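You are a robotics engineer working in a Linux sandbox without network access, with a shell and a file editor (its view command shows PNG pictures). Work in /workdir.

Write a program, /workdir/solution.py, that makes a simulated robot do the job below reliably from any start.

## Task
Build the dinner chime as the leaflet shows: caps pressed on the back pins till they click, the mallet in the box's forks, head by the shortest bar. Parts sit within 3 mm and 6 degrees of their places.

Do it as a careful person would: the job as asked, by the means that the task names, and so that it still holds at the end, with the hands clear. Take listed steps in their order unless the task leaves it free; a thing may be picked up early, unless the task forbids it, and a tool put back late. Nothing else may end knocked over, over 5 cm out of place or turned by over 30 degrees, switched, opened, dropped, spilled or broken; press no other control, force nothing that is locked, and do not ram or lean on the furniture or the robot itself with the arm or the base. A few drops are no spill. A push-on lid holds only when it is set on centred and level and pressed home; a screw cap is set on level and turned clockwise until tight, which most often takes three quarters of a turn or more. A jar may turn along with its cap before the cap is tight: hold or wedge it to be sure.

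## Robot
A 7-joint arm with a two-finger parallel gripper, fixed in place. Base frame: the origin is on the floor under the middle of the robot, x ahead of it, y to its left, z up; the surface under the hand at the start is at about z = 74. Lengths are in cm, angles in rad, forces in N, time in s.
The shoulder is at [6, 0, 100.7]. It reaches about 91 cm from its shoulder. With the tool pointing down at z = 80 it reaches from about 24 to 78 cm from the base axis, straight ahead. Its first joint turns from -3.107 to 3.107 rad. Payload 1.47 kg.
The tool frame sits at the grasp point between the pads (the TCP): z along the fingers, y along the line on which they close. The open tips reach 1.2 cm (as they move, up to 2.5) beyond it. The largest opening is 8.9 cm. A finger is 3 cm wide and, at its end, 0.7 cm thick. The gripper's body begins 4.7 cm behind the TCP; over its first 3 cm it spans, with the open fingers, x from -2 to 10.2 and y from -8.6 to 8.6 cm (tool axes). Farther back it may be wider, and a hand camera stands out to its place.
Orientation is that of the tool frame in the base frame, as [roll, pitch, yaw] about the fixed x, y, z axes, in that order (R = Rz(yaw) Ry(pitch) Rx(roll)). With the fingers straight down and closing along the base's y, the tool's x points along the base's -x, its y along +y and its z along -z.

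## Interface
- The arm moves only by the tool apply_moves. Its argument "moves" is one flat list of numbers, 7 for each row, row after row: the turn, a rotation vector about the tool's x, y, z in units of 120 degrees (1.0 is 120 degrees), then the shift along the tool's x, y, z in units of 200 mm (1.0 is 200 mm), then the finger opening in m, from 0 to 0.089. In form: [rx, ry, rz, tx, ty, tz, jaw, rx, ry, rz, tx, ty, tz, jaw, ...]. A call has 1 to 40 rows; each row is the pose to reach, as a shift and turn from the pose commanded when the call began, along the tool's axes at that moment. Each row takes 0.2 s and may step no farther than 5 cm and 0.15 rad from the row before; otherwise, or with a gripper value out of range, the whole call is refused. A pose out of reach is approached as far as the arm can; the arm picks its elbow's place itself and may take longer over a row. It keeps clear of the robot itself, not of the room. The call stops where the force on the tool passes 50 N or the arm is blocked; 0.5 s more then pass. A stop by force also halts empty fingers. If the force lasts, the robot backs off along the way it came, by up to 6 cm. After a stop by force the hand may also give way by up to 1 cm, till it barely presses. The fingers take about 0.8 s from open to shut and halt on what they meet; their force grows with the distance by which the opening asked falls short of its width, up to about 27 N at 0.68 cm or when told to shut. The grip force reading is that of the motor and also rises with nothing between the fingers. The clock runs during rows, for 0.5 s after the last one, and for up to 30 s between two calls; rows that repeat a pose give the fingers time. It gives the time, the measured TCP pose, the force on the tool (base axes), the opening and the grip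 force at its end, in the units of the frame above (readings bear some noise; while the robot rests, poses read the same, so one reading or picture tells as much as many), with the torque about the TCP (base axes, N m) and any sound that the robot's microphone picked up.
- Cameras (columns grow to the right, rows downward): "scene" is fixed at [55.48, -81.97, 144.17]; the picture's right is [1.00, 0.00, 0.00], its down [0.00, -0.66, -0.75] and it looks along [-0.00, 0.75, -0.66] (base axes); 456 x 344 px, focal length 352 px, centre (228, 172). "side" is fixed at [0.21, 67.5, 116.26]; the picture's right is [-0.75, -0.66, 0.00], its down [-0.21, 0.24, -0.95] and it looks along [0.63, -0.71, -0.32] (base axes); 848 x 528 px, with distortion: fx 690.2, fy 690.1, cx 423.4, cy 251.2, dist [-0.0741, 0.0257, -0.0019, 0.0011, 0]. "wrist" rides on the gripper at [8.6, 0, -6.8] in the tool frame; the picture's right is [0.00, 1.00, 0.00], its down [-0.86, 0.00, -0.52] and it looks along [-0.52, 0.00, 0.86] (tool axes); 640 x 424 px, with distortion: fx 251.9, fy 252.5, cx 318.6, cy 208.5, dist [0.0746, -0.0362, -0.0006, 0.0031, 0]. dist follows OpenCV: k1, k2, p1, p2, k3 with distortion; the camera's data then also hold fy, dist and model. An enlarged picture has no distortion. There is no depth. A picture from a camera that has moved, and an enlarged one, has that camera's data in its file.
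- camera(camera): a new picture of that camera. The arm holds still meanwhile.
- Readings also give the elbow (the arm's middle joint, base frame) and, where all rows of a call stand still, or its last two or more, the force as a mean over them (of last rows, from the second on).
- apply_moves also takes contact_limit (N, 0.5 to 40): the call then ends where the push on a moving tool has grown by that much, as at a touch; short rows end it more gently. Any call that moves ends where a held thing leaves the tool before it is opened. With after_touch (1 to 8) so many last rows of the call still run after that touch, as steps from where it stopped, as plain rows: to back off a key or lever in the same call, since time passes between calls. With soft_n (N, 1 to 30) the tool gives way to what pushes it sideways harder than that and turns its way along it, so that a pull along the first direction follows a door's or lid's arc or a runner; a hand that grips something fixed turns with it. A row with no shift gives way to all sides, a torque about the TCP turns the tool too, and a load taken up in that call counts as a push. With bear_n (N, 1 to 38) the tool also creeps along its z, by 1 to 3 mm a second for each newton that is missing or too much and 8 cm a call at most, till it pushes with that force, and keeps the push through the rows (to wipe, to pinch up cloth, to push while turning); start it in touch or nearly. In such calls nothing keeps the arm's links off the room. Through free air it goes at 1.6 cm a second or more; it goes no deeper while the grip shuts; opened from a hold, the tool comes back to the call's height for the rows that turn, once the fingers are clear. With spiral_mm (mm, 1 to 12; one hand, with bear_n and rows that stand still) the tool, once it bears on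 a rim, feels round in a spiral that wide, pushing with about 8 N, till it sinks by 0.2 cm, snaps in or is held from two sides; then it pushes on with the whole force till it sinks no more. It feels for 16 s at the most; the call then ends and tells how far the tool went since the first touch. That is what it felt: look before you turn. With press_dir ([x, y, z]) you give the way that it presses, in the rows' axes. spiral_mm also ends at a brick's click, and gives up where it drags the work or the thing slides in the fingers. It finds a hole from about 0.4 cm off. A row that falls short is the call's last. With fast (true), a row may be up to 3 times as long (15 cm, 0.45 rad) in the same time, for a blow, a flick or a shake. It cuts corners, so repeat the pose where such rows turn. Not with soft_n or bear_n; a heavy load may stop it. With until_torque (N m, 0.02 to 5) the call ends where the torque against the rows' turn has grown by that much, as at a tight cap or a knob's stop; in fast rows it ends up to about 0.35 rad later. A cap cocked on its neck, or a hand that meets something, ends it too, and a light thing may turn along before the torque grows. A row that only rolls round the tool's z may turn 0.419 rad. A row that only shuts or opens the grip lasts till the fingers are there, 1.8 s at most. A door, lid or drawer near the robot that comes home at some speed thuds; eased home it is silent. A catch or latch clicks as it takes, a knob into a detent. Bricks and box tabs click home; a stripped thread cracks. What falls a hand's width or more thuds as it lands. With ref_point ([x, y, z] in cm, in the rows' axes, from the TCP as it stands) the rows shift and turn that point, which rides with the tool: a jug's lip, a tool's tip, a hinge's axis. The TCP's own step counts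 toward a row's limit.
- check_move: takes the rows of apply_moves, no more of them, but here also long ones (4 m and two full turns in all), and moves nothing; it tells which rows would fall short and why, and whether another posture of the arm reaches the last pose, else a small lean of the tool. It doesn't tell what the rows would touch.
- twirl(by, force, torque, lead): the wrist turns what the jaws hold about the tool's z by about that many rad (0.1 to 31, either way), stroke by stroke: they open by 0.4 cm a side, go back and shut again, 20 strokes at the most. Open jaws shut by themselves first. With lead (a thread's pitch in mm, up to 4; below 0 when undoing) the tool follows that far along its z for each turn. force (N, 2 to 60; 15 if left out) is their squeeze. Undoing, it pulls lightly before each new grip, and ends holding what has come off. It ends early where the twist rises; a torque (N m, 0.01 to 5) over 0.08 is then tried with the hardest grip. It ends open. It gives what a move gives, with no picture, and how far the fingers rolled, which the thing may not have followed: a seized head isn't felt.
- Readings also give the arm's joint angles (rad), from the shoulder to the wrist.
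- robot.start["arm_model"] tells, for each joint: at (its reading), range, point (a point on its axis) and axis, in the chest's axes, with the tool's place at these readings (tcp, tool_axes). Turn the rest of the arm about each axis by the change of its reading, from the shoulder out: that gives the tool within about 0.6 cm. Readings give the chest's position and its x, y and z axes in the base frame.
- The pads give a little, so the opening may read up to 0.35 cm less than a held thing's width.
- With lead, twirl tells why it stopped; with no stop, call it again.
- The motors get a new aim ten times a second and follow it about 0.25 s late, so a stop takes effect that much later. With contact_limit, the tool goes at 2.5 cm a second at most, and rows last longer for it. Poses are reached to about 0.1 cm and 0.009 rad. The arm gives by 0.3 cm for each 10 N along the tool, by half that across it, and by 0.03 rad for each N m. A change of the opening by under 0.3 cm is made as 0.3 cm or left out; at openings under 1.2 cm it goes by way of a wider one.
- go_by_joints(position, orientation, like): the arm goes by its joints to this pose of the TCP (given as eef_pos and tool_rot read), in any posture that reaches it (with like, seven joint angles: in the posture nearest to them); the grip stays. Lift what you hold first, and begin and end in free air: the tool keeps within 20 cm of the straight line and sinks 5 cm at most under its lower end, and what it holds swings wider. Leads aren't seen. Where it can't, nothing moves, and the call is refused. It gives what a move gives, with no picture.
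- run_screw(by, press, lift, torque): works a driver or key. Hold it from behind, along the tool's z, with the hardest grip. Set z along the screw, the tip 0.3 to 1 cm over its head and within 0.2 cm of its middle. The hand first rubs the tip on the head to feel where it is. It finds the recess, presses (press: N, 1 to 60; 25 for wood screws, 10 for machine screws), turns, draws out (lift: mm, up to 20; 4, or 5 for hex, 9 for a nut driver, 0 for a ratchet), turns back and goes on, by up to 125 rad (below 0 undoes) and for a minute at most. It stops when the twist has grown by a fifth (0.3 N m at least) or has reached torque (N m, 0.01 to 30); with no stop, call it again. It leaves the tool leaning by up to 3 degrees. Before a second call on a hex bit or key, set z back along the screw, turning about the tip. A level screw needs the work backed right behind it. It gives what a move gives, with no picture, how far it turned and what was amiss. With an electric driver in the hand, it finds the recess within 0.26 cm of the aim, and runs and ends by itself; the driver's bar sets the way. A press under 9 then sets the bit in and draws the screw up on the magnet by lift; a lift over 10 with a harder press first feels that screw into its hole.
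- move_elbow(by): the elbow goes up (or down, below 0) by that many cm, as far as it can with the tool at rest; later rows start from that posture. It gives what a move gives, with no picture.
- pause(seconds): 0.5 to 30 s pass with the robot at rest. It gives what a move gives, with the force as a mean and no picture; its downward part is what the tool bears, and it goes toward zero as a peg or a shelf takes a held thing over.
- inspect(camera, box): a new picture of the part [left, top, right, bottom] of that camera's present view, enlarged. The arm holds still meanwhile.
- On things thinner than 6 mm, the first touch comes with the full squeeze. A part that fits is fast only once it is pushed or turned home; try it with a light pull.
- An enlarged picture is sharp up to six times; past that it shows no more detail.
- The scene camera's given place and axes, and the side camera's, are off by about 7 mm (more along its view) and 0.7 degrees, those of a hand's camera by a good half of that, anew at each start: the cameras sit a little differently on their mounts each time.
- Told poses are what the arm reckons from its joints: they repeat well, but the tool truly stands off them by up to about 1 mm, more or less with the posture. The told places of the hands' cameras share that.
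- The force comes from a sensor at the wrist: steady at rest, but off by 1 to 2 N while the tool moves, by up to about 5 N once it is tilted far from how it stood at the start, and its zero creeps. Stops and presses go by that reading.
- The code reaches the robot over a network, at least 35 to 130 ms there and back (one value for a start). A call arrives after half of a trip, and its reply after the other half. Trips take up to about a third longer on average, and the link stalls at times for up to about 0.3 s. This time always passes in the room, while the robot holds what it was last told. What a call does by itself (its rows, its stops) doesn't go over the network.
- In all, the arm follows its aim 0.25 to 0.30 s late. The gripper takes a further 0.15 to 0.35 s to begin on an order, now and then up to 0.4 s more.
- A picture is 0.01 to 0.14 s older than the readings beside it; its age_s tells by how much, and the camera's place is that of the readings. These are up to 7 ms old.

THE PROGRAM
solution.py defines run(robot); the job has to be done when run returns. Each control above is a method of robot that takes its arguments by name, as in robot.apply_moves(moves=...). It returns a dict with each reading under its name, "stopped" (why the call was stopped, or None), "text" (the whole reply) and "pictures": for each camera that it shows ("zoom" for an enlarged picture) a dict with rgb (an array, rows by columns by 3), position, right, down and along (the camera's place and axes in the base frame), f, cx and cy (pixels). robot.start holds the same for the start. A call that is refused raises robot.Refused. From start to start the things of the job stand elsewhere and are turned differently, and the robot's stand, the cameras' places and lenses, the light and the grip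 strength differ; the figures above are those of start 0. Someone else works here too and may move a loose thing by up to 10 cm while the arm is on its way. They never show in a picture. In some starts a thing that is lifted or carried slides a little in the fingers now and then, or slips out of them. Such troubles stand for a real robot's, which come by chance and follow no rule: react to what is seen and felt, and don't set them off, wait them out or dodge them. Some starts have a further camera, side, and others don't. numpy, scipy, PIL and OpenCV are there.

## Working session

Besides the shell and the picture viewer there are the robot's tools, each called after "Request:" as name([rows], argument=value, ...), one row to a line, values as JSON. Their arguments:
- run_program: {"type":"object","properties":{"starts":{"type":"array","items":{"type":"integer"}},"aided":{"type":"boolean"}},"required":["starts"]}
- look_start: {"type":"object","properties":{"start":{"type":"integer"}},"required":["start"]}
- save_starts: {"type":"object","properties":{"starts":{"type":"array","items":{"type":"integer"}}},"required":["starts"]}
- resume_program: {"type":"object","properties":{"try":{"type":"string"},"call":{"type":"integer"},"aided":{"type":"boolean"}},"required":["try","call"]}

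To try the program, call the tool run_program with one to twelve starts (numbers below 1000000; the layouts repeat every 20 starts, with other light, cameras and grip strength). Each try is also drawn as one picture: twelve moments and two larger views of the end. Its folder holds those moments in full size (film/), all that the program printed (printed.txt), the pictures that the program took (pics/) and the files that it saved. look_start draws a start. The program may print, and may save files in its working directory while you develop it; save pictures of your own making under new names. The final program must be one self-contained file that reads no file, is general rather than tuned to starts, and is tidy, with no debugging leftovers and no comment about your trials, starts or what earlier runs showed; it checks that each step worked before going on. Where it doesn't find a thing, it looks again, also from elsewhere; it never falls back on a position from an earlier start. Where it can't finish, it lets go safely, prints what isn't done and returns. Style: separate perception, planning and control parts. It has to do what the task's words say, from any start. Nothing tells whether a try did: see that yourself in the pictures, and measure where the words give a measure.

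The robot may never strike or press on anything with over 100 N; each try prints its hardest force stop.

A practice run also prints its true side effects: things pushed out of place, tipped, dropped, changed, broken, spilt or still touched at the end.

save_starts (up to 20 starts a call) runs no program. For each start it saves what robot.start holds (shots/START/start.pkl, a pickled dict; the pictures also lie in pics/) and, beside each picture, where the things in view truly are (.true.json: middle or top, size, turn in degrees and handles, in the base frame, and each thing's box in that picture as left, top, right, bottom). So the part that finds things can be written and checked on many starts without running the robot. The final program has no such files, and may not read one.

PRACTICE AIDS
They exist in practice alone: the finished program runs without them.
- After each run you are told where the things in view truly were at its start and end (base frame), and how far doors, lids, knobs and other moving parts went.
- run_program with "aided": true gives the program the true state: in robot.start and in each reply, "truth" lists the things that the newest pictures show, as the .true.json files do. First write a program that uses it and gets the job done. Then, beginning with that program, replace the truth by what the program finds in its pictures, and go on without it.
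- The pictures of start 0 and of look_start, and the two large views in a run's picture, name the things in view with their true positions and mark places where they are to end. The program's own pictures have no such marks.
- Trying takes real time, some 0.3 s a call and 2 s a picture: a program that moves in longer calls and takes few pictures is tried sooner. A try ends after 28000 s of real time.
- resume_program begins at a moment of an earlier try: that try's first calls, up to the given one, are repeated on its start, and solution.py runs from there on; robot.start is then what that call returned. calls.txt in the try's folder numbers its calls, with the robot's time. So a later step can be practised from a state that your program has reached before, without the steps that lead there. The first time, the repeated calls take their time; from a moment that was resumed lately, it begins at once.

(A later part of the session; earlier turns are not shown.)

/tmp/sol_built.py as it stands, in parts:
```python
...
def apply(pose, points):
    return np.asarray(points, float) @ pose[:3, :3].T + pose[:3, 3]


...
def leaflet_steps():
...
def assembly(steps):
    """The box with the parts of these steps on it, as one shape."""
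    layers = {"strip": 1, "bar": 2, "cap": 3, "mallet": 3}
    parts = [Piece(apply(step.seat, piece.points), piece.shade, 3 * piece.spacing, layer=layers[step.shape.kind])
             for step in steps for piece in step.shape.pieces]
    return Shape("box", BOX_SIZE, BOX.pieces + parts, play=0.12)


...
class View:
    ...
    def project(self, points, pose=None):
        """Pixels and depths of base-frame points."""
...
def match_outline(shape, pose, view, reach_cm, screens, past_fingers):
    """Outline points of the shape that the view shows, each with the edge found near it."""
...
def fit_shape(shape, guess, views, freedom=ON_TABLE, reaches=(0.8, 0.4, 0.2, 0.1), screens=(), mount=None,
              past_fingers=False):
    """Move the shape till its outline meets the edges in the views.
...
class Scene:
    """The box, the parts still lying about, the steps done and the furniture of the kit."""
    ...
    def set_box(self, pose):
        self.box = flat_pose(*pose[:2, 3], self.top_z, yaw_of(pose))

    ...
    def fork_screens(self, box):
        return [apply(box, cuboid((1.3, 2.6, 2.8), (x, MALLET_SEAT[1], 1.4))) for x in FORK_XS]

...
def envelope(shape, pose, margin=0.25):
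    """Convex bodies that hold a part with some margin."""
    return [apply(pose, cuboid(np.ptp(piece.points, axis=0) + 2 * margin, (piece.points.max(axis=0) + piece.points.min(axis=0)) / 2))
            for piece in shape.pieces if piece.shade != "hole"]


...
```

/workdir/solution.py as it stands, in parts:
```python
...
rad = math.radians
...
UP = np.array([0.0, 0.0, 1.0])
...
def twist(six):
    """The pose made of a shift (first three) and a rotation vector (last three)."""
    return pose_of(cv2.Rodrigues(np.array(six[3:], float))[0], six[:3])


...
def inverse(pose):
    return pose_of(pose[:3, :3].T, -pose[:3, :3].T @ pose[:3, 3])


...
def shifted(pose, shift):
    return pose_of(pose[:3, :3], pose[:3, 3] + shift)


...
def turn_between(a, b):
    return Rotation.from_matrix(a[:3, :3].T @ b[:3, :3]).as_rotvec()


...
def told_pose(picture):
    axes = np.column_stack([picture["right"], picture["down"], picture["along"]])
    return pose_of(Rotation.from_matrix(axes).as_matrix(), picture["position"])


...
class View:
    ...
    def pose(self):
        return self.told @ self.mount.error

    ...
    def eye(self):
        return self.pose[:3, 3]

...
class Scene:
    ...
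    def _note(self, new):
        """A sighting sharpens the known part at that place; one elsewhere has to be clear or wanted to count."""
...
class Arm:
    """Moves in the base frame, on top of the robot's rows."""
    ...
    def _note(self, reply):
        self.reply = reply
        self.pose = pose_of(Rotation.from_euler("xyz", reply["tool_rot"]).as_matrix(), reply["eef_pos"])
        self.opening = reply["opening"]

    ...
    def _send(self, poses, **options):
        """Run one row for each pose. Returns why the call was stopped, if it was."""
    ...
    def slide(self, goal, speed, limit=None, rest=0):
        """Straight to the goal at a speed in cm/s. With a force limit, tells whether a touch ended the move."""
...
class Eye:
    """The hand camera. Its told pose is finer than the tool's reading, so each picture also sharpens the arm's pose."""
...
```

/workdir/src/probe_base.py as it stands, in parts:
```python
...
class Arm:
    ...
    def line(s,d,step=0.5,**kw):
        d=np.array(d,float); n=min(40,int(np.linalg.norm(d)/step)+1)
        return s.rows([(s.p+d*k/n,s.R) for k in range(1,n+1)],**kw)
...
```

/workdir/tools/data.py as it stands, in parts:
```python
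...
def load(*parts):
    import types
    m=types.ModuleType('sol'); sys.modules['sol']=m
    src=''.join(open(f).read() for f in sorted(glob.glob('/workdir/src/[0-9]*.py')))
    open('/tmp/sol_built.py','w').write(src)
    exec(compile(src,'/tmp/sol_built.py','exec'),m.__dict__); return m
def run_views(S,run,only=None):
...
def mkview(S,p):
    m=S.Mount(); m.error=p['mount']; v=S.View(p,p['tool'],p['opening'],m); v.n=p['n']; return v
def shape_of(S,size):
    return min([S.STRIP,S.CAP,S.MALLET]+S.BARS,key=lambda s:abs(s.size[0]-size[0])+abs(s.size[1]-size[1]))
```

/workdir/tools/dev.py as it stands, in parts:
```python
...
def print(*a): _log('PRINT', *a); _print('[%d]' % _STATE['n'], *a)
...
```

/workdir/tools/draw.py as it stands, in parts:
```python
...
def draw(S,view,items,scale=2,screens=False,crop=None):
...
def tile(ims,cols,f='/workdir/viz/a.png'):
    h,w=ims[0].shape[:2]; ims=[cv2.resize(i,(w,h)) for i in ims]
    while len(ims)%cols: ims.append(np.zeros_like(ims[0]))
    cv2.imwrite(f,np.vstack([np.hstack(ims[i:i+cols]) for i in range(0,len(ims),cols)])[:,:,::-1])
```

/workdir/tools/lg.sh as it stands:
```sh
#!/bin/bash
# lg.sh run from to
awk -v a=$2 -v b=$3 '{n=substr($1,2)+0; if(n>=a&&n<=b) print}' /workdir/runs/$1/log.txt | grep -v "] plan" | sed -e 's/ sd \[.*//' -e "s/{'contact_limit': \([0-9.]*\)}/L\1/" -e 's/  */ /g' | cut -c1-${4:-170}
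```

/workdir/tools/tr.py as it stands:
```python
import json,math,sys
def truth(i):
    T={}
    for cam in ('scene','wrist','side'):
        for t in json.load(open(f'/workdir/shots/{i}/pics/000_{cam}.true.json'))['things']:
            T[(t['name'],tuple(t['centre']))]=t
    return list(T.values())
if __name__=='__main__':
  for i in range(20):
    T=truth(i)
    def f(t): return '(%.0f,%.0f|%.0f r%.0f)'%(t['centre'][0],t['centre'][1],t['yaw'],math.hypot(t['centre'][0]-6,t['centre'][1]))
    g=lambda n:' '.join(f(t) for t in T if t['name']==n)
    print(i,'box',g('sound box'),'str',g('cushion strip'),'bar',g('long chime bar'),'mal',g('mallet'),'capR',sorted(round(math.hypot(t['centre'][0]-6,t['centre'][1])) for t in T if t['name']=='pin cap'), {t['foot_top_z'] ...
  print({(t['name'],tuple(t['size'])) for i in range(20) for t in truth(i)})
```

```bash
cd /workdir; cat /tmp/slides.py; python /tmp/slides.py 009 2>&1 | cut -c1-250 | head -70
```

```text
import sys; sys.path.insert(0,'/workdir/tools')
from data import *
import os
S=load(); np.set_printoptions(precision=2,suppress=True,linewidth=170)
for d in sorted(glob.glob('/workdir/runs/'+sys.argv[1]+'*')):
    P=pickle.load(open(d+'/views.pkl','rb')); out=[]; prev=None; g=None
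    for p in P:
        if not p['holding']: prev=None; continue
        if prev is None: g=p['grip']; first=True
        nom=p['tool']@g; sh=shape_of(S,p['holding'])
        t=min([t for t in p['truth'] if sh.kind in t['name'].split()[-1]] or [None],key=lambda t:0 if t is None else np.linalg.norm(np.array(t['centre'])-nom[:3,3]))
        prev=1
        if t is None: continue
        e=S.apply(S.inverse(nom),t['centre'])
        if first or np.linalg.norm(e-last)>0.2:
            if np.linalg.norm(e)>0.25 or abs(t['tilt']-np.degrees(S.tilt_of(nom)))>2: out.append('%d %s %s tilt %d(%.0f) lean%.0f'%(p['n'],sh.kind,e,t['tilt'],np.degrees(S.tilt_of(nom)),np.degrees(S.hand_angles(p['tool'])[1])))
            last=e
        first=False
    print(os.path.basename(d),' | '.join(out))
009_start41 
009_start44 118 bar [0.28 0.03 0.06] tilt 0(0) lean0
009_start45 129 bar [ 0.25  0.09 -0.37] tilt 2(0) lean-8 | 169 cap [0.24 0.16 0.08] tilt 0(0) lean15 | 229 cap [ 0.16 -0.05 -0.01] tilt 179(0) lean8 | 252 cap [ 0.22  0.01 -0.19] tilt 178(0) lean8
009_start46 251 mallet [-0.05 -0.08  0.06] tilt 11(0) lean22
009_start47 32 strip [-0.08  0.08 -0.29] tilt 4(1) lean1 | 72 bar [-0.2  -0.12 -0.13] tilt 0(0) lean0 | 103 bar [ 0.06  0.06 -0.44] tilt 9(7) lean22 | 125 bar [ 0.09 -0.01  0.24] tilt 23(22) lean22 | 143 bar [ 0.04 -0.14 -0.43] tilt 1(1) lean-1 | 145
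009_start49 
009_start50 158 cap [ 0.16 -0.07  0.18] tilt 0(0) lean15 | 239 cap [ 0.23 -0.03  0.06] tilt 91(0) lean15
009_start51 238 mallet [-0.26 -0.03  0.03] tilt 0(0) lean0
009_start52 235 mallet [ 0.04  0.   -0.02] tilt 11(0) lean8
009_start53 
009_start54 250 mallet [-0.11 -0.17 -0.01] tilt 11(0) lean8
009_start55 229 mallet [ 0.04  0.06 -0.03] tilt 23(0) lean22
```

```bash
cd /workdir; tools/lg.sh 009_start49 1 60 200
```

```text
[1 4s] apply 18 [52.92, 21.19, 111.34] F [-0.7, 0.2, 0.2] o 8.88 g 0.0 
[2 6s] apply 6 [54.88, 17.84, 111.91] F [-1.3, 0.2, 0.0] o 8.88 g 0.0 
[4 9s] apply 12 [54.67, -17.86, 111.99] F [-1.3, 0.0, 0.0] o 8.88 g 0.1 
[6 12s] apply 12 [31.92, -45.01, 112.21] F [-0.6, -0.3, -0.2] o 8.88 g 0.1 
[8 17s] apply 18 [63.57, 5.71, 95.46] F [0.0, -0.2, 0.4] o 8.88 g 0.0 
[10 21s] apply 14 [57.37, 2.57, 94.75] F [-1.1, 0.2, 0.3] o 8.88 g 0.0 
[12 24s] apply 15 [64.09, 2.82, 96.03] F [0.1, 0.0, 0.4] o 8.88 g 0.0 
[13 24s] fit_mount box (64.03 2.76 78.39|0.0 0.0 -87.7) <0.09 -0.09 -0.01|0.0 0.0 -0.1> sup 1.00 seen 0.84 err 0.33
[14 27s] apply 6 [56.06, 2.51, 85.46] F [0.3, 0.0, 0.3] o 0.0 g 22.8 
[15 27s] fit_box box (64.07 2.72 78.41|0.0 -0.0 -87.7) <0.05 0.03 0.01|0.0 -0.0 -0.0> sup 1.00 seen 0.50 err 0.38
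[16 30s] apply 18 L3.0 [56.06, 2.54, 80.83] F [0.1, -0.1, 0.8] o 0.0 g 22.6 stopped in row 14: TOUCH
[16 30s] fit_mount box (64.04 2.76 78.37|0.0 0.0 -87.7) <0.00 0.00 0.00|0.0 0.0 -0.0> sup 1.00 seen 0.84 err 0.33
[16 30s] update 3 b17(54.6 41.1 q0.57) b19(55.6 30.0 q0.80) b13(55.1 35.6 q0.77) b15(56.2 24.4 q0.79) c2(70.1 -24.1 q0.80) c2(64.2 -24.2 q0.80) s21(58.6 -17.3 q0.69) s21(43.0 -0.4 q0.63) n 8
[16 30s] update 5 b19(55.6 30.1 q0.80) b13(55.1 35.7 q0.79) b15(56.1 24.6 q0.75) c2(70.1 -24.0 q0.80) c2(64.2 -24.1 q0.80) s21(58.6 -17.2 q0.79) s21(43.0 -0.3 q0.75) c2(81.1 -33.4 q0.80) c2(44.1 -23.5
[16 30s] update 7 c2(70.2 -23.9 q0.80) c2(64.3 -24.0 q0.80) c2(81.2 -33.3 q0.80) m20(56.1 -36.0 q0.67) n 11
[16 30s] update 9 b17(54.6 41.2 q0.80) b19(55.7 30.1 q0.78) b13(55.1 35.7 q0.78) b15(56.2 24.5 q0.70) s21(42.9 -0.3 q0.80) n 11
[16 30s] update 11 b19(55.6 30.1 q0.80) b15(56.2 24.5 q0.80) c2(70.1 -24.1 q0.80) c2(64.2 -24.2 q0.80) s21(58.6 -17.3 q0.80) s21(42.9 -0.3 q0.80) n 11
[16 30s] update 13 c2(70.1 -24.2 q0.80) c2(64.2 -24.4 q0.80) s21(58.6 -17.4 q0.80) s21(42.9 -0.3 q0.80) m20(56.0 -36.4 q0.67) n 11
[16 30s] ===== back cushion strip table_z 73.97
[17 33s] apply 3 [56.02, 2.6, 86.93] F [0.6, 0.0, 0.0] o 0.0 g 22.5 
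[18 35s] apply 6 [43.57, 1.54, 86.95] F [0.4, 0.1, 0.2] o 5.08 g 0.0 
[19 35s] update 19 c2(70.4 -24.4 q0.80) c2(64.4 -24.5 q0.80) s21(43.0 -0.3 q0.77) n 11
[20 39s] apply 18 L6.0 [43.52, 1.65, 79.44] F [-0.2, -0.2, 0.4] o 3.09 g 0.0 
[21 39s] update 21 s21(43.0 -0.3 q0.74) n 11
[22 40s] apply 2 [43.55, 1.64, 78.83] F [0.4, -0.1, 0.3] o 3.09 g 0.1 
[23 43s] apply 8 L4.0 [43.53, 1.69, 76.66] F [-0.1, -0.2, 0.4] o 3.09 g 0.1 
[24 44s] apply 1 [43.52, 1.69, 76.67] F [0.1, -0.2, 0.4] o 1.72 g 28.1 
[25 45s] apply 4 [43.54, 1.69, 79.19] F [-0.1, -0.2, -0.1] o 1.72 g 28.0 
[25 45s] -- seat
[26 47s] apply 4 [43.57, 1.74, 87.02] F [-0.2, -0.3, -0.3] o 1.72 g 27.7 
[27 50s] apply 13 [70.09, 4.75, 86.95] F [0.0, -0.6, 0.0] o 1.72 g 28.1 
[28 50s] in_hand strip (-1.99 0.06 2.19|180.0 -0.0 -0.0) <0.01 -0.06 -0.00|-0.0 0.0 0.0> sup 0.93 seen 0.74 err 0.32
[28 50s] TRUE cushion strip in tool [-1.94 -0.07 2.24] est-true [ 0.13 -0.07 0.05] tilt 0 est 0.5
[28 50s] fit_box box (63.98 2.69 78.37|-0.0 -0.0 -87.8) <0.02 -0.09 0.00|-0.0 -0.0 -0.1> sup 0.98 seen 0.44 err 0.55
[29 52s] apply 7 [69.95, 5.06, 84.39] F [0.0, -0.3, 0.2] o 1.72 g 28.0 
[30 52s] in_hand strip (-1.99 0.06 2.19|180.0 -0.0 -0.0) <-0.00 0.00 -0.00|-0.0 0.0 0.0> sup 0.98 seen 0.74 err 0.33
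[30 52s] TRUE cushion strip in tool [-1.98 -0.02 2.21] est-true [ 0.08 -0.02 0.02] tilt 0 est 0.2
[30 52s] fit_box box (64.02 2.73 78.38|-0.0 -0.0 -87.8) <-0.04 0.04 0.01|-0.0 -0.0 0.0> sup 0.95 seen 0.37 err 0.66
[31 54s] apply 3 [70.05, 4.99, 84.1] F [0.0, -0.3, 0.3] o 1.72 g 27.8 
[32 58s] apply 17 L4.0 [69.96, 5.03, 81.05] F [0.0, -0.4, 1.1] o 1.72 g 27.7 stopped in row 17: TOUCH
[33 59s] apply 1 [69.95, 5.03, 81.04] F [-0.1, -0.5, 0.4] o 2.75 g 0.0 
[34 61s] apply 8 [69.94, 4.99, 87.0] F [0.1, -0.1, 0.2] o 2.75 g 0.1 
[35 61s] fit_box box (64.04 2.72 78.38|0.0 -0.0 -87.9) <0.01 0.02 0.01|0.0 -0.0 -0.0> sup 0.99 seen 0.54 err 0.66
[35 61s] ===== front cushion strip table_z 73.97
[36 65s] apply 15 [60.58, -17.3, 87.0] F [0.3, -0.2, 0.2] o 5.08 g 0.1 
[37 65s] update 37 c2(70.1 -24.1 q0.80) c2(64.1 -24.2 q0.80) s21(58.5 -17.3 q0.80) n 10
[38 69s] apply 18 L6.0 [60.53, -17.31, 79.41] F [-0.1, -0.3, 0.3] o 3.09 g 0.1 
[39 69s] update 39 c2(64.1 -24.2 q0.80) s21(58.5 -17.3 q0.79) n 10
[40 70s] apply 2 [60.49, -17.37, 78.91] F [0.0, -0.3, 0.2] o 3.09 g 0.0 
[41 73s] apply 8 L4.0 [60.55, -17.3, 76.64] F [0.0, -0.3, 0.3] o 3.09 g 0.0 
[42 74s] apply 1 [60.54, -17.29, 76.62] F [0.1, -0.1, 0.4] o 1.76 g 28.2 
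[43 76s] apply 4 [60.5, -17.28, 79.22] F [0.2, -0.3, -0.3] o 1.72 g 28.5 
[43 76s] -- seat
[44 77s] apply 4 [60.42, -17.26, 86.9] F [-0.2, -0.3, -0.1] o 1.72 g 27.7 
[45 81s] apply 19 [60.88, 4.59, 86.98] F [-0.1, -0.3, -0.1] o 1.72 g 27.7 
[46 81s] in_hand strip (-2.03 0.07 2.19|180.0 -0.0 -0.2) <-0.03 -0.07 -0.00|-0.0 0.0 0.2> sup 0.98 seen 0.73 err 0.32
[46 81s] TRUE cushion strip in tool [-2.01 0.02 2.11] est-true [ 0.05 -0.01 -0.08] tilt 0 est 0.4
[46 81s] fit_box box (64.07 2.74 78.38|-0.0 0.0 -87.8) <-0.02 0.02 0.01|-0.0 0.0 0.1> sup 0.99 seen 0.53 err 0.43
[47 84s] apply 7 [60.77, 4.64, 84.34] F [-0.1, -0.6, -0.2] o 1.72 g 27.9 
[48 84s] in_hand strip (-2.03 0.07 2.19|180.0 -0.0 -0.2) <-0.00 -0.00 0.00|-0.0 -0.0 -0.0> sup 0.99 seen 0.73 err 0.36
[48 84s] TRUE cushion strip in tool [-1.99 0.04 2.16] est-true [ 0.03 -0.04 -0.03] tilt 0 est 0.2
[48 84s] fit_box box (64.10 2.72 78.38|0.0 0.0 -87.6) <0.02 0.04 0.01|0.0 0.0 0.1> sup 0.99 seen 0.46 err 0.65
[49 85s] apply 3 [60.85, 4.75, 84.11] F [0.1, -0.4, 0.0] o 1.72 g 28.0 
[50 87s] apply 17 L4.0 [60.81, 4.71, 83.4] F [-0.1, -0.3, -0.1] o 1.72 g 28.0 stopped in row 6: TOUCH
[51 88s] apply 4 [60.9, 4.64, 84.41] F [0.1, -0.4, -0.2] o 1.72 g 27.7 
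[52 88s] in_hand strip (-2.03 0.07 2.19|180.0 -0.0 -0.2) <0.00 0.00 0.00|-0.0 -0.0 -0.0> sup 0.99 seen 0.73 err 0.36
[52 88s] TRUE cushion strip in tool [-1.97 0.02 2.13] est-true [ 0.05 -0.06 -0.06] tilt 0 est 0.1
[52 88s] fit_box box (64.11 2.72 78.38|0.0 0.0 -87.6) <-0.00 0.00 0.01|0.0 0.0 0.0> sup 0.99 seen 0.46 err 0.66
[53 90s] apply 3 [60.86, 4.65, 84.14] F [0.1, -0.4, -0.2] o 1.72 g 28.3 
[54 91s] apply 17 L4.0 [60.82, 4.68, 83.48] F [-0.4, 0.1, 0.0] o 1.72 g 28.0 stopped in row 6: TOUCH
[55 93s] apply 4 [60.86, 4.56, 84.41] F [-0.1, -0.4, -0.3] o 1.72 g 27.8 
[56 93s] in_hand strip (-2.03 0.07 2.19|180.0 -0.0 -0.2) <0.00 0.00 0.00|-0.0 -0.0 -0.0> sup 0.97 seen 0.73 err 0.33
[56 93s] TRUE cushion strip in tool [-2. -0.05 2.14] est-true [ 0.13 -0.02 -0.05] tilt 0 est 0.2
[56 93s] fit_box box (64.09 2.74 78.38|0.0 0.0 -87.6) <-0.02 -0.02 0.01|0.0 0.0 -0.0> sup 0.99 seen 0.46 err 0.63
[57 94s] apply 3 [60.85, 4.7, 84.11] F [-0.1, -0.5, -0.2] o 1.72 g 28.1 
[58 96s] apply 17 L4.0 [60.86, 4.72, 83.41] F [-0.2, -0.3, -0.1] o 1.72 g 27.7 stopped in row 6: TOUCH
[59 97s] apply 4 [60.77, 4.59, 84.43] F [0.0, -0.3, -0.2] o 1.72 g 28.1 
[60 97s] in_hand strip (-2.03 0.07 2.19|180.0 -0.0 -0.2) <-0.00 0.00 0.00|-0.0 0.0 -0.0> sup 0.98 seen 0.73 err 0.34
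[60 97s] TRUE cushion strip in tool [-1.93 -0.03 2.12] est-true [ 0.11 -0.09 -0.07] tilt 0 est 0.2
[60 97s] fit_box box (64.07 2.74 78.38|0.0 0.0 -87.7) <-0.00 -0.02 0.01|0.0 0.0 -0.0> sup 0.99 seen 0.46 err 0.64
```

```bash
cd /workdir; cat /tmp/cal.py; cat /tmp/t2.py; python - <<'E'
import pickle
P=pickle.load(open('runs/009_start49/views.pkl','rb'))
print([ (p['n'],[t for t in p['truth'] if t['name']=='sound box']) for p in P[3:4]]); print([t for t in P[15]['truth'] if 'strip' in t['name']])
E
```

```text
import sys; sys.path.insert(0,'/workdir/tools')
from data import *; from draw import *
S=load(); np.set_printoptions(precision=2,suppress=True,linewidth=170)
D=[]
for run in ('008_start0','008_start23','008_start28'):
    P=run_views(S,run,lambda p:p['holding']); last=None
    for p in P:
        key=len(p['done'])
        if key!=last: g=p['grip'].copy(); g=S.shifted(g,p['tool'][:3,:3].T@np.array([0,0,-(p['table_z']-74.0)])); last=key
        sh=shape_of(S,p['holding'])
        if (sh is S.CAP)==p['zoom']: D.append((sh,mkview(S,p),g))
def test(kind,make):
    R=[]
    for sh,v,g in D:
        if sh.kind!=kind: continue
        f=S.fit_shape(make(sh),v.tool@g,[v],S.IN_HAND[kind],(0.5,0.3,0.15,0.08,0.04),past_fingers=kind=='cap')
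        t=S.inverse(v.tool@g)@f.pose; R.append([*t[:3,3],*np.degrees(S.turn_between(np.eye(4),t)),f.support,f.error])
    R=np.array(R); return 'mean',R.mean(0),'sd',R.std(0)
for w in (1.8,1.77,1.74): print('strip',w,*test('strip',lambda sh:S.Shape('strip',sh.size,[S.Piece(S.cuboid((21,w,1.0)),'green',.25)])))
for w in (3.2,3.18): print('bar',w,*test('bar',lambda sh:S.Shape('bar',sh.size,[S.Piece(S.cuboid((sh.size[0],w,.6)),'brass',.25)])))
for r,h,rb in ((.55,.5,.8),(.6,.5,.8),(.6,.55,.8),(.6,.5,.78),(.64,.5,.8)): print('cap',r,h,rb,*test('cap',lambda sh:S.Shape('cap',sh.size,[S.Piece(np.vstack([S.ring(rb,(0,0,-.8),32),S.ring(.8,(0,0,h),32),S.ring(r,(0,0,.8),32)]),'red',.12)])))
for r,R in ((.5,1.35),(.55,1.35),(.55,1.38),(.55,1.4)): print('mallet',r,R,*test('mallet',lambda sh:S.Shape('mallet',sh.size,[S.Piece(S.cylinder_along_x(r,-9.85,7.2),'tan',.3),S.Piece(S.ball(R,(9.85-R,0,0)),'dark',.15)])))
import sys; sys.path.insert(0,'/workdir/tools')
from data import *; from draw import *
import time
S=load(); np.set_printoptions(precision=2,suppress=True,linewidth=170); rng=np.random.default_rng(0)
for run in sys.argv[1:]:
    sup=[];res=[]
    for p in run_views(S,run,lambda p:p['box'] is not None and not p['zoom'] and p['n']>16):
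        v=mkview(S,p); sc=S.Scene(S.leaflet_steps()); sc.set_box(p['box']); sc.done=[sc.wanted[i] for i in p['done']]
        if np.abs(S.apply(S.inverse(sc.box),v.tool[:3,3])[:2]).max()>13: continue
        scr=S.envelope(shape_of(S,p['holding']),v.tool@p['grip']) if p['holding'] else []
        f=sc.fit_box(sc.box,v,scr,(.6,.3,.15,.08)); sup.append(f.support)
        for k in range(2):
            a=rng.uniform(0,6.28); d=rng.uniform(0.7,8); sc.set_box(f.pose@S.flat_pose(d*np.cos(a),d*np.sin(a),0,rng.normal()*0.1))
            ok=sc.follow_box(v,scr); res.append('.' if ok and S.gap_xy(sc.box,f.pose)<.1 else 'X' if ok else '-')
    print(run,np.sort(sup)[:6],np.median(sup),''.join(res))
[(9, [{'name': 'sound box', 'centre': [64.0, 2.8, 77.5], 'size': [27.0, 25.0, 7.1], 'yaw': -88.0, 'tilt': 0, 'foot_top_z': [74.0, 81.1]}])]
[{'name': 'cushion strip', 'centre': [69.8, 3.0, 78.9], 'size': [21.0, 1.8, 1.0], 'yaw': -93.0, 'tilt': 0, 'foot_top_z': [78.4, 79.4]}, {'name': 'cushion strip', 'centre': [61.1, 2.6, 82.2], 'size': [21.0, 1.8, 1.0], 'yaw': -82.0, 'tilt': 0, 'foot_top_z': [81.6, 82.8]}]
```

```bash
cd /workdir; sed -n 44,52p runs/009_start49/calls.txt | cut -c1-150
cat > /tmp/probe1.py <<'E'

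def run(robot):
    np.set_printoptions(precision=2, suppress=True, linewidth=200)
    arm = Arm(robot); eye = Eye(robot, arm); arm.jaw = 0.0
    def exact():
        return told_pose(robot.camera(camera="wrist")["pictures"]["wrist"])
    cam0 = exact()
    N=[]
    for k in range(6):
        arm._note(robot.pause(seconds=0.5)); N.append(np.concatenate([arm.pose[:3,3], turn_between(np.eye(4), inverse(cam0)@arm.pose)*57.3]))
    print('reading sd', np.std(N,axis=0))
    tool0 = arm.pose.copy(); tool0[:3,3]=np.mean(N,axis=0)[:3]
    on = inverse(tool0) @ cam0
    for dyaw in (0.0, -0.5, 0.5):
        rows=[]
        for dx, dy in [(x,y) for y in (-0.2,-0.1,0,0.1,0.2) for x in (-0.15,0,0.15)] if dyaw==0 else [(0,-0.1),(0,0),(0,0.1)]:
            goal = tool0 @ twist([dx, dy, 0.3, 0, 0, rad(dyaw)])
            arm.slide(goal, 2.0, rest=2)
            arm.pose = exact() @ inverse(on)
            hit = arm.slide(shifted(goal, -UP*1.2), 1.0, 4.0)
            f = arm.reply['wrist_force']; tq = arm.reply['ft_torque']
            e = inverse(tool0) @ exact() @ inverse(on)
            print(dyaw, dx, dy, 'HIT' if hit else 'in ', e[:3,3], np.degrees(turn_between(np.eye(4), e)), f, tq)
            arm.slide(shifted(arm.pose, UP*(goal[2,3]-arm.z)), 2.0)
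E
cat src/[0-9]*.py /tmp/probe1.py > solution.py
```

```text
44 76.9 s apply_moves
45 81.3 s apply_moves
46 81.4 s camera
47 83.5 s apply_moves
48 83.6 s camera
49 85.0 s apply_moves
50 86.7 s apply_moves
51 88.2 s apply_moves
52 88.2 s camera
```

Request:
resume_program(try="009_start49", call=48, aided=true)

```text
start 49: the program ran to its end; ended at 173 s after 112 calls; force stops 0; side effects: chime strip is still touched; picture: runs/010_start49/film.png
truly, at the start (base frame, cm): sound box middle [64.0, 2.8, 77.5], turned -88.0 degrees; cushion strip middle [42.9, -0.2, 74.5], turned -107.0 degrees; cushion strip middle [58.5, -17.2, 74.5], turned 178.0 degrees; longest chime bar middle [55.6, 30.0, 75.7], turned -85.0 degrees; long chime bar middle [54.5, 41.2, 75.7], turned -85.0 degrees; short chime bar middle [56.1, 24.5, 75.7], turned -85.0 degrees; shortest chime bar middle [55.1, 35.6, 75.7], turned -85.0 degrees; mallet middle [55.9, -36.1, 76.5], turned -29.0 degrees; pin cap middle [44.1, -23.4, 74.8], turned -128.0 degrees; pin cap middle [70.0, -24.0, 74.8], turned 113.0 degrees; pin cap middle [64.1, -24.1, 74.8], turned -104.0 degrees; pin cap middle [80.9, -33.3, 74.8], turned 29.0 degrees; bar rest middle [55.3, 32.8, 74.7], turned -85.0 degrees
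truly, at the end (base frame, cm): sound box middle [63.9, 2.8, 77.5], turned -88.0 degrees; cushion strip middle [69.7, 3.0, 78.9], turned -93.0 degrees; cushion strip middle [61.2, 2.6, 81.9], turned -82.0 degrees; longest chime bar middle [55.6, 30.0, 75.7], turned -85.0 degrees; long chime bar middle [54.5, 41.2, 75.7], turned -85.0 degrees; short chime bar middle [56.1, 24.5, 75.7], turned -85.0 degrees; shortest chime bar middle [55.1, 35.6, 75.7], turned -85.0 degrees; mallet middle [55.9, -36.1, 76.5], turned -29.0 degrees; pin cap middle [44.1, -23.4, 74.8], turned -128.0 degrees; pin cap middle [70.0, -24.0, 74.8], turned 113.0 degrees; pin cap middle [64.1, -24.1, 74.8], turned -104.0 degrees; pin cap middle [80.9, -33.3, 74.8], turned 29.0 degrees; leaflet middle [90.6, 10.7, 87.3], turned -95.0 degrees; bar rest middle [55.3, 32.8, 74.7], turned -85.0 degrees; mallet holder middle [55.7, -35.9, 75.6], turned -29.0 degrees
reading sd [0. 0. 0. 0. 0. 0.]
0.0 -0.15 -0.2 HIT [-0.13 -0.08  0.61] [-0.12 -0.38  0.11] [0.0, -0.5, 0.4] [0.1, 0.02, 0.0]
0.0 0 -0.2 HIT [ 0.01 -0.09  1.07] [-0.2  -0.15  0.05] [2.7, 1.0, -2.0] [0.03, -0.03, -0.03]
0.0 0.15 -0.2 in  [ 0.12 -0.12  1.48] [0.14 0.19 0.  ] [0.1, -0.2, 0.1] [0.04, -0.02, -0.01]
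0.0 -0.15 -0.1 HIT [-0.19 -0.05  0.61] [-0.21 -0.26 -0.51] [0.2, -0.1, 0.5] [-0.03, 0.02, 0.02]
0.0 0 -0.1 in  [ 0.03 -0.07  1.45] [-0.2  -0.14  0.22] [0.2, -0.4, 0.0] [0.06, 0.03, 0.01]
0.0 0.15 -0.1 in  [ 0.13 -0.11  1.52] [-0.03 -0.02 -0.19] [0.4, -0.7, 0.1] [0.01, -0.03, 0.0]
0.0 -0.15 0 HIT [-0.07  0.04  0.72] [-0.08 -0.09  0.29] [-0.1, 0.3, -0.1] [0.08, 0.01, 0.03]
0.0 0 0 HIT [ 0.01 -0.02  0.87] [-0.04 -0.18 -0.01] [-0.4, 0.2, 0.2] [0.01, -0.02, 0.0]
0.0 0.15 0 HIT [0.14 0.03 0.85] [0.29 0.1  0.06] [-0.2, -0.7, 0.7] [0.0, 0.01, -0.03]
0.0 -0.15 0.1 HIT [-0.18  0.21  0.62] [-0.25 -0.19  0.06] [-0.4, -0.1, 0.9] [0.1, 0.03, 0.03]
0.0 0 0.1 HIT [-0.    0.09  0.71] [0.07 0.22 0.09] [-0.1, 0.1, 0.1] [0.0, 0.05, -0.04]
0.0 0.15 0.1 HIT [0.11 0.12 0.68] [0.09 0.2  0.08] [-0.5, -0.3, 0.2] [0.03, -0.01, -0.04]
0.0 -0.15 0.2 HIT [-0.21  0.27  0.6 ] [-0.25 -0.16  0.05] [-0.1, -0.2, 0.2] [0.07, -0.03, 0.0]
0.0 0 0.2 HIT [0.03 0.29 0.6 ] [ 0.04 -0.12  0.13] [-0.1, -0.3, 0.5] [0.05, 0.03, 0.0]
0.0 0.15 0.2 HIT [0.15 0.24 0.61] [-0.   -0.09  0.09] [0.2, -0.3, 0.4] [0.05, 0.01, 0.0]
-0.5 0 -0.1 HIT [-0.   -0.07  0.92] [ 0.14  0.04 -0.49] [-0.4, 0.0, 0.2] [0.03, 0.01, -0.08]
-0.5 0 0 HIT [-0.05  0.08  0.63] [-0.25 -0.09 -0.47] [-0.3, -0.7, 0.6] [-0.03, 0.0, -0.04]
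-0.5 0 0.1 HIT [-0.01  0.13  0.63] [ 0.1  -0.32 -0.55] [-0.3, -0.3, 0.7] [0.01, 0.0, -0.01]
0.5 0 -0.1 in  [ 0.05 -0.07  1.48] [-0.36  0.07  0.22] [1.0, 0.0, -0.1] [0.1, -0.01, 0.11]
0.5 0 0 HIT [-0.02  0.08  0.67] [-0.39  0.38  0.32] [-0.4, -0.4, 0.2] [0.06, 0.02, 0.0]
0.5 0 0.1 HIT [-0.02  0.16  0.62] [0.   0.02 0.31] [0.3, -0.4, 0.5] [0.06, 0.02, 0.01]
```

```bash
cd /workdir; cat > /tmp/r1.py <<'E'
import sys; sys.path.insert(0,'/workdir/tools')
from data import *; from draw import *
S=load(); np.set_printoptions(precision=2,suppress=True,linewidth=170)
def P_(T): return '(%.2f %.2f %.2f|%.2f %.2f %.2f)' % (*T[:3, 3], *np.degrees(S.Rotation.from_matrix(T[:3, :3]).as_euler('xyz')))
run=sys.argv[1]; ims=[]
for p in run_views(S,run,lambda p:p['n'] in [int(a) for a in sys.argv[2:]]):
    v=mkview(S,p); sc=S.Scene(S.leaflet_steps()); sc.table_z=p['table_z']; sc.set_box(p['box']); sc.done=[sc.wanted[i] for i in p['done']]
    scr=(S.envelope(shape_of(S,p['holding']),v.tool@p['grip']) if p['holding'] else [])+sc.fork_screens(sc.box)
    if not ims: print('mount',P_(p['mount']))
    for name,sh,fr in (('asm',S.assembly(sc.done),(0.5, 0.5, 0.01, 0.001, 0.001, 0.03)),('asm6',S.assembly(sc.done),(0.5, 0.5, 0.5, 0.02, 0.02, 0.03))):
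        f=S.fit_shape(sh,sc.box,[v],fr,(.6,.3,.15,.08),scr); print(p['n'],name,P_(f.pose),'%.2f %.2f'%(f.support,f.error))
        if name=='asm': f0=f
    im=draw(S,v,[],2)
    found,_=S.match_outline(S.assembly(sc.done),f0.pose,v,0.3,scr,False)
    px=v.project(S.apply(f0.pose,found[0]))[0]
    for a,b,s in zip(px,found[1],found[3]):
        if s>0.06: cv2.line(im,tuple(((a+.5)*2).astype(int)),tuple(((a+.5+(b-a)*10)*2).astype(int)),(0,255,255),1)
    ims.append(im)
tile(ims[-1:],1)
E
python /tmp/r1.py 009_start49 15 28 30 35 46 48
```

```text
mount (0.13 -0.08 0.69|-0.23 0.05 0.10)
15 asm (64.07 2.72 78.41|0.01 -0.04 -87.71) 1.00 0.38
15 asm6 (64.06 2.73 78.43|-0.01 -0.06 -87.77) 1.00 0.31
28 asm (63.98 2.69 78.37|-0.01 -0.01 -87.84) 0.98 0.55
28 asm6 (63.95 2.71 78.41|0.22 -0.07 -87.81) 0.98 0.50
30 asm (64.02 2.73 78.38|-0.01 -0.00 -87.83) 0.95 0.66
30 asm6 (63.97 2.76 78.44|0.37 -0.06 -87.74) 1.00 0.70
35 asm (64.04 2.72 78.38|0.00 -0.01 -87.87) 0.99 0.66
35 asm6 (64.02 2.73 78.42|0.29 0.01 -87.82) 1.00 0.53
46 asm (64.07 2.74 78.38|-0.01 0.00 -87.76) 0.99 0.43
46 asm6 (64.07 2.75 78.40|-0.08 -0.06 -87.81) 0.99 0.38
48 asm (64.10 2.72 78.38|0.02 0.02 -87.62) 0.99 0.65
48 asm6 (64.07 2.74 78.42|-0.02 -0.05 -87.78) 0.99 0.65
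```

View /workdir/viz/a.png

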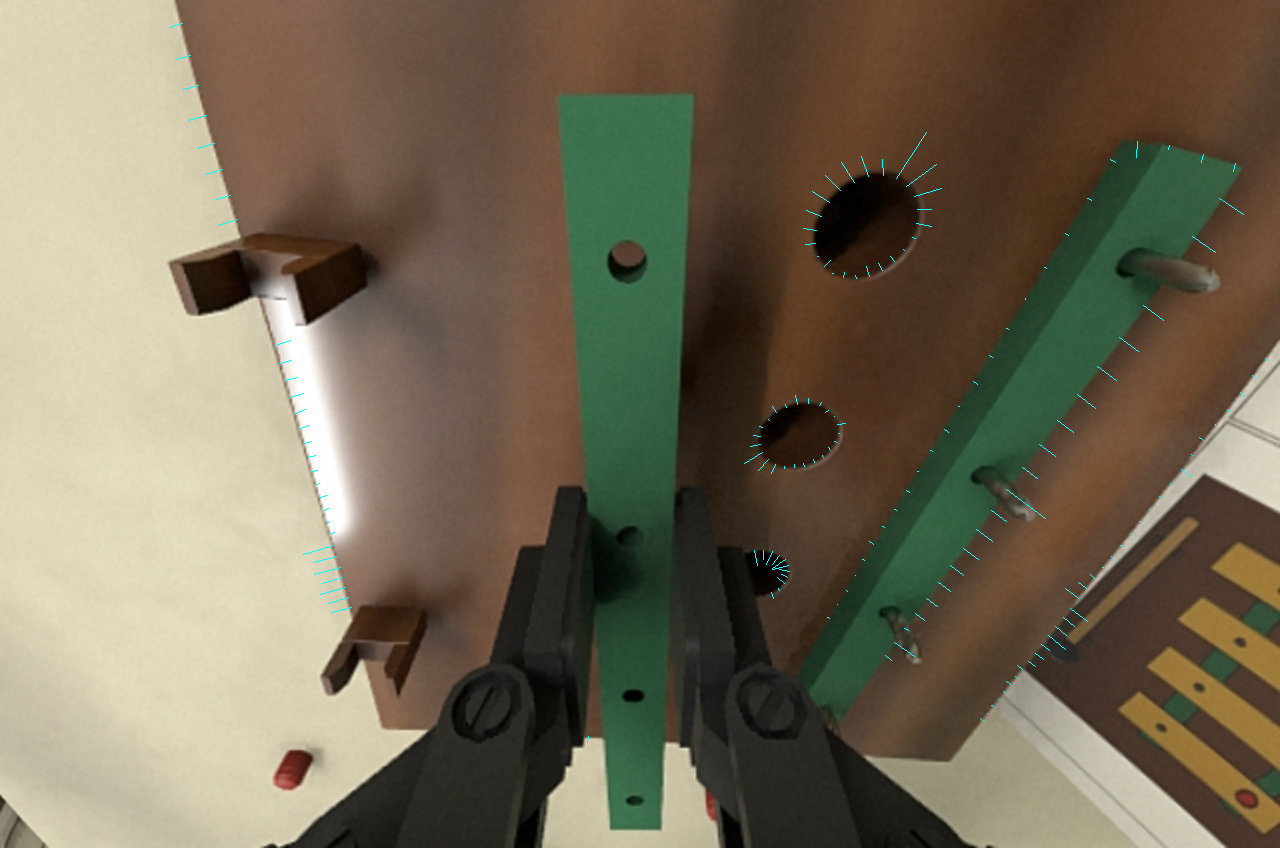

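```bash
cd /workdir; grep -h "===== back" runs/00[89]*/log.txt | awk '{printf "%s ", $NF}'; echo
cat > /tmp/probe1.py <<'E'

def run(robot):
    np.set_printoptions(precision=2, suppress=True, linewidth=200)
    arm = Arm(robot); eye = Eye(robot, arm); arm.jaw = 0.0
    def exact():
        return told_pose(robot.camera(camera="wrist")["pictures"]["wrist"])
    cam0 = exact()
    tool0 = arm.pose.copy()
    on = inverse(tool0) @ cam0
    for dx, dy, dyaw, bear in [(0,0.1,0,4),(-0.15,0.1,0,4),(0.35,-0.1,0,4),(0,0.1,-0.6,4),(0.1,-0.4,0.6,4),(0,0.1,0,8),(-0.15,0.1,-1.0,8),(0,0.1,0,2)]:
            goal = tool0 @ twist([dx, dy, 0.3, 0, 0, rad(dyaw)])
            arm.slide(goal, 2.0, rest=2)
            arm.pose = exact() @ inverse(on)
            hit = arm.slide(shifted(goal, -UP*1.2), 1.0, 3.0)
            t0 = arm.reply['time_s']
            if hit:
                arm._send([arm.pose]*3, bear_n=bear, spiral_mm=4)
            f = arm.reply['wrist_force']; tq = arm.reply['ft_torque']
            e = inverse(tool0) @ exact() @ inverse(on)
            print(dx, dy, dyaw, bear, hit, e[:3,3], np.degrees(turn_between(np.eye(4), e)), f, '%.1fs'%(arm.reply['time_s']-t0), [l for l in arm.reply['text'].split('\n')[9:] if 'chest' not in l and 'elbow' not in l and 'joint' not in l])
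            arm.slide(shifted(arm.pose, UP*(goal[2,3]-arm.z)), 2.0)
E
cat src/[0-9]*.py /tmp/probe1.py > solution.py
```

```text
74.07 76.68 74.09 74.15 74.00 73.98 74.04 74.00 73.97 73.97 73.96 73.97 74.05 73.99 73.98 73.96 
```

Request:
resume_program(try="009_start49", call=48)

```text
start 49: the program ran to its end; ended at 184 s after 49 calls; force stops 0; side effects: chime strip is still touched; picture: runs/011_start49/film.png
truly, at the start (base frame, cm): sound box middle [64.0, 2.8, 77.5], turned -88.0 degrees; cushion strip middle [42.9, -0.2, 74.5], turned -107.0 degrees; cushion strip middle [58.5, -17.2, 74.5], turned 178.0 degrees; longest chime bar middle [55.6, 30.0, 75.7], turned -85.0 degrees; long chime bar middle [54.5, 41.2, 75.7], turned -85.0 degrees; short chime bar middle [56.1, 24.5, 75.7], turned -85.0 degrees; shortest chime bar middle [55.1, 35.6, 75.7], turned -85.0 degrees; mallet middle [55.9, -36.1, 76.5], turned -29.0 degrees; pin cap middle [44.1, -23.4, 74.8], turned -128.0 degrees; pin cap middle [70.0, -24.0, 74.8], turned 113.0 degrees; pin cap middle [64.1, -24.1, 74.8], turned -104.0 degrees; pin cap middle [80.9, -33.3, 74.8], turned 29.0 degrees; bar rest middle [55.3, 32.8, 74.7], turned -85.0 degrees
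truly, at the end (base frame, cm): sound box middle [63.9, 2.8, 77.5], turned -88.0 degrees; cushion strip middle [69.8, 3.0, 78.9], turned -93.0 degrees; cushion strip middle [61.1, 2.8, 81.9], turned -82.0 degrees; longest chime bar middle [55.6, 30.0, 75.7], turned -85.0 degrees; long chime bar middle [54.5, 41.2, 75.7], turned -85.0 degrees; short chime bar middle [56.1, 24.5, 75.7], turned -85.0 degrees; shortest chime bar middle [55.1, 35.6, 75.7], turned -85.0 degrees; mallet middle [55.9, -36.1, 76.5], turned -29.0 degrees; pin cap middle [44.1, -23.4, 74.8], turned -128.0 degrees; pin cap middle [70.0, -24.0, 74.8], turned 113.0 degrees; pin cap middle [64.1, -24.1, 74.8], turned -104.0 degrees; pin cap middle [80.9, -33.3, 74.8], turned 29.0 degrees; leaflet middle [90.6, 10.7, 87.3], turned -95.0 degrees; bar rest middle [55.3, 32.8, 74.7], turned -85.0 degrees; mallet holder middle [55.7, -35.9, 75.6], turned -29.0 degrees
0 0.1 0 4 True [0.05 0.06 3.29] [ 0.07 -0.3   0.18] [0.2, -0.2, 0.2] 5.3s ['the tool went since the first touch: [-0.05, 0.02, -2.44]', 'stopped in row 3: it sank and bears again, or is held from two sides; the commanded pose is now the measured one']
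-0.15 0.1 0 4 True [0.09 0.08 3.32] [ 0.44 -0.15  0.21] [0.4, -0.3, 0.5] 7.5s ['the tool went since the first touch: [-0.1, 0.25, -2.69]', 'stopped in row 3: it sank and bears again, or is held from two sides; the commanded pose is now the measured one']
0.35 -0.1 0 4 True [0.09 0.05 3.31] [-0.14 -0.01  0.  ] [-1.0, 0.4, 2.7] 8.4s ['the tool went since the first touch: [0.1, -0.23, -2.7]', 'stopped in row 3: it sank and bears again, or is held from two sides; the commanded pose is now the measured one']
0 0.1 -0.6 4 True [0.01 0.02 3.31] [-0.07 -0.04 -0.22] [0.3, -0.7, 1.1] 5.3s ['the tool went since the first touch: [0.0, 0.02, -2.45]', 'stopped in row 3: it sank and bears again, or is held from two sides; the commanded pose is now the measured one']
0.1 -0.4 0.6 4 True [0.03 0.04 3.32] [-0.01  0.24 -0.18] [-0.4, 0.1, 1.2] 11.2s ['the tool went since the first touch: [0.33, 0.01, -2.7]', 'stopped in row 3: it sank and bears again, or is held from two sides; the commanded pose is now the measured one']
0 0.1 0 8 True [0.01 0.04 3.31] [-0.15  0.35 -0.21] [0.3, 0.0, 0.7] 4.1s ['the tool went since the first touch: [-0.08, 0.0, -2.49]', 'stopped in row 3: it sank and bears again, or is held from two sides; the commanded pose is now the measured one']
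-0.15 0.1 -1.0 8 True [0.03 0.01 3.32] [ 0.26 -0.37 -0.21] [0.2, 0.2, 0.8] 7.3s ['the tool went since the first touch: [-0.18, 0.23, -2.69]', 'stopped in row 3: it sank and bears again, or is held from two sides; the commanded pose is now the measured one']
0 0.1 0 2 True [0.1  0.   3.07] [-0.44  0.83 -0.02] [0.1, -0.6, 0.7] 10.1s ['the tool went since the first touch: [-0.12, 0.1, -2.27]', 'stopped in row 3: it sank and bears again, or is held from two sides; the commanded pose is now the measured one']
```

```bash
cd /workdir; tools/lg.sh 009_start47 1 200 150 | grep -E "fit_mount|fit_box|=====" | awk 'NR<14 || NR%4==0' | head -36; python /tmp/r1.py 009_start47 32 72 143
```

```text
[13 26s] fit_mount box (66.52 6.47 78.38|0.0 -0.1 -175.6) <-0.23 0.18 -0.02|0.0 -0.1 0.5> sup 0.97 seen 0.83 err 0.48
[15 28s] fit_box box (66.46 6.46 78.41|0.0 0.0 -175.6) <0.06 0.01 0.01|0.0 0.0 0.1> sup 0.97 seen 0.44 err 0.48
[16 32s] fit_mount box (66.52 6.47 78.36|0.0 -0.1 -175.7) <-0.00 0.00 -0.01|0.0 -0.1 -0.0> sup 0.98 seen 0.83 err 0.48
[16 32s] ===== back cushion strip table_z 73.97
[28 52s] fit_box box (67.06 6.50 78.37|-0.0 0.0 -174.9) <-0.60 0.00 -0.00|-0.0 0.0 0.7> sup 0.07 seen 0.48 err 0.71
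[30 55s] fit_box box (66.14 6.42 78.37|-0.0 -0.0 -175.1) <0.32 0.01 0.00|-0.0 -0.0 0.4> sup 0.02 seen 0.57 err 0.55
[30 55s] fit_box box (61.75 9.91 78.37|0.0 -0.0 -174.7) <0.01 0.01 -0.00|0.0 -0.0 0.0> sup 0.98 seen 0.50 err 0.38
[32 58s] fit_box box (61.75 9.93 78.37|0.0 0.0 -174.6) <-0.00 -0.02 0.00|0.0 0.0 0.1> sup 0.99 seen 0.51 err 0.56
[34 60s] fit_box box (61.72 9.94 78.38|0.0 0.0 -174.6) <0.03 -0.02 0.01|0.0 0.0 -0.0> sup 0.95 seen 0.41 err 0.81
[39 69s] fit_box box (61.74 9.94 78.38|0.0 0.0 -174.6) <-0.02 0.01 0.01|0.0 0.0 0.0> sup 0.99 seen 0.57 err 0.60
[39 69s] ===== front cushion strip table_z 73.97
[50 87s] fit_box box (61.75 9.84 78.38|0.0 0.0 -174.4) <-0.00 0.10 0.01|0.0 0.0 0.2> sup 0.95 seen 0.55 err 0.69
[52 89s] fit_box box (61.76 9.82 78.38|0.0 0.0 -174.3) <-0.00 0.02 0.01|0.0 0.0 0.2> sup 0.87 seen 0.47 err 0.85
[61 103s] ===== longest bar table_z 73.97
[79 132s] ===== long bar table_z 73.97
[96 164s] fit_box box (61.83 9.77 78.38|0.0 -0.0 -174.9) <0.03 0.05 0.01|0.0 -0.0 -0.3> sup 0.88 seen 0.44 err 0.83
[107 180s] fit_box box (61.82 9.79 78.39|0.0 -0.0 -174.9) <0.05 0.03 0.02|0.0 -0.0 -0.3> sup 0.88 seen 0.45 err 0.81
[125 213s] fit_box box (61.69 10.04 78.36|0.0 -0.0 -174.5) <0.12 -0.26 -0.01|0.0 -0.0 0.3> sup 0.75 seen 0.46 err 0.63
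[133 231s] fit_box box (61.71 10.03 78.36|0.0 -0.0 -174.5) <0.02 -0.01 -0.01|0.0 -0.0 0.0> sup 0.83 seen 0.48 err 0.67
[141 250s] fit_box box (61.75 9.96 78.36|0.0 -0.0 -174.6) <-0.02 0.06 -0.01|0.0 -0.0 -0.1> sup 0.93 seen 0.48 err 0.64
mount (-0.25 -0.24 -0.02|-0.19 0.66 -0.37)
32 asm (61.75 9.93 78.37|0.03 0.03 -174.63) 0.99 0.56
32 asm6 (61.76 9.94 78.41|0.24 0.08 -174.61) 0.97 0.45
72 asm (61.74 9.91 78.38|-0.01 -0.06 -174.49) 0.93 0.80
72 asm6 (61.83 9.84 78.50|0.32 -0.05 -174.67) 0.99 0.38
143 asm (61.60 10.01 78.36|-0.01 -0.01 -174.56) 0.64 0.85
143 asm6 (61.69 9.99 78.22|-0.14 -0.33 -174.55) 0.95 0.78
```

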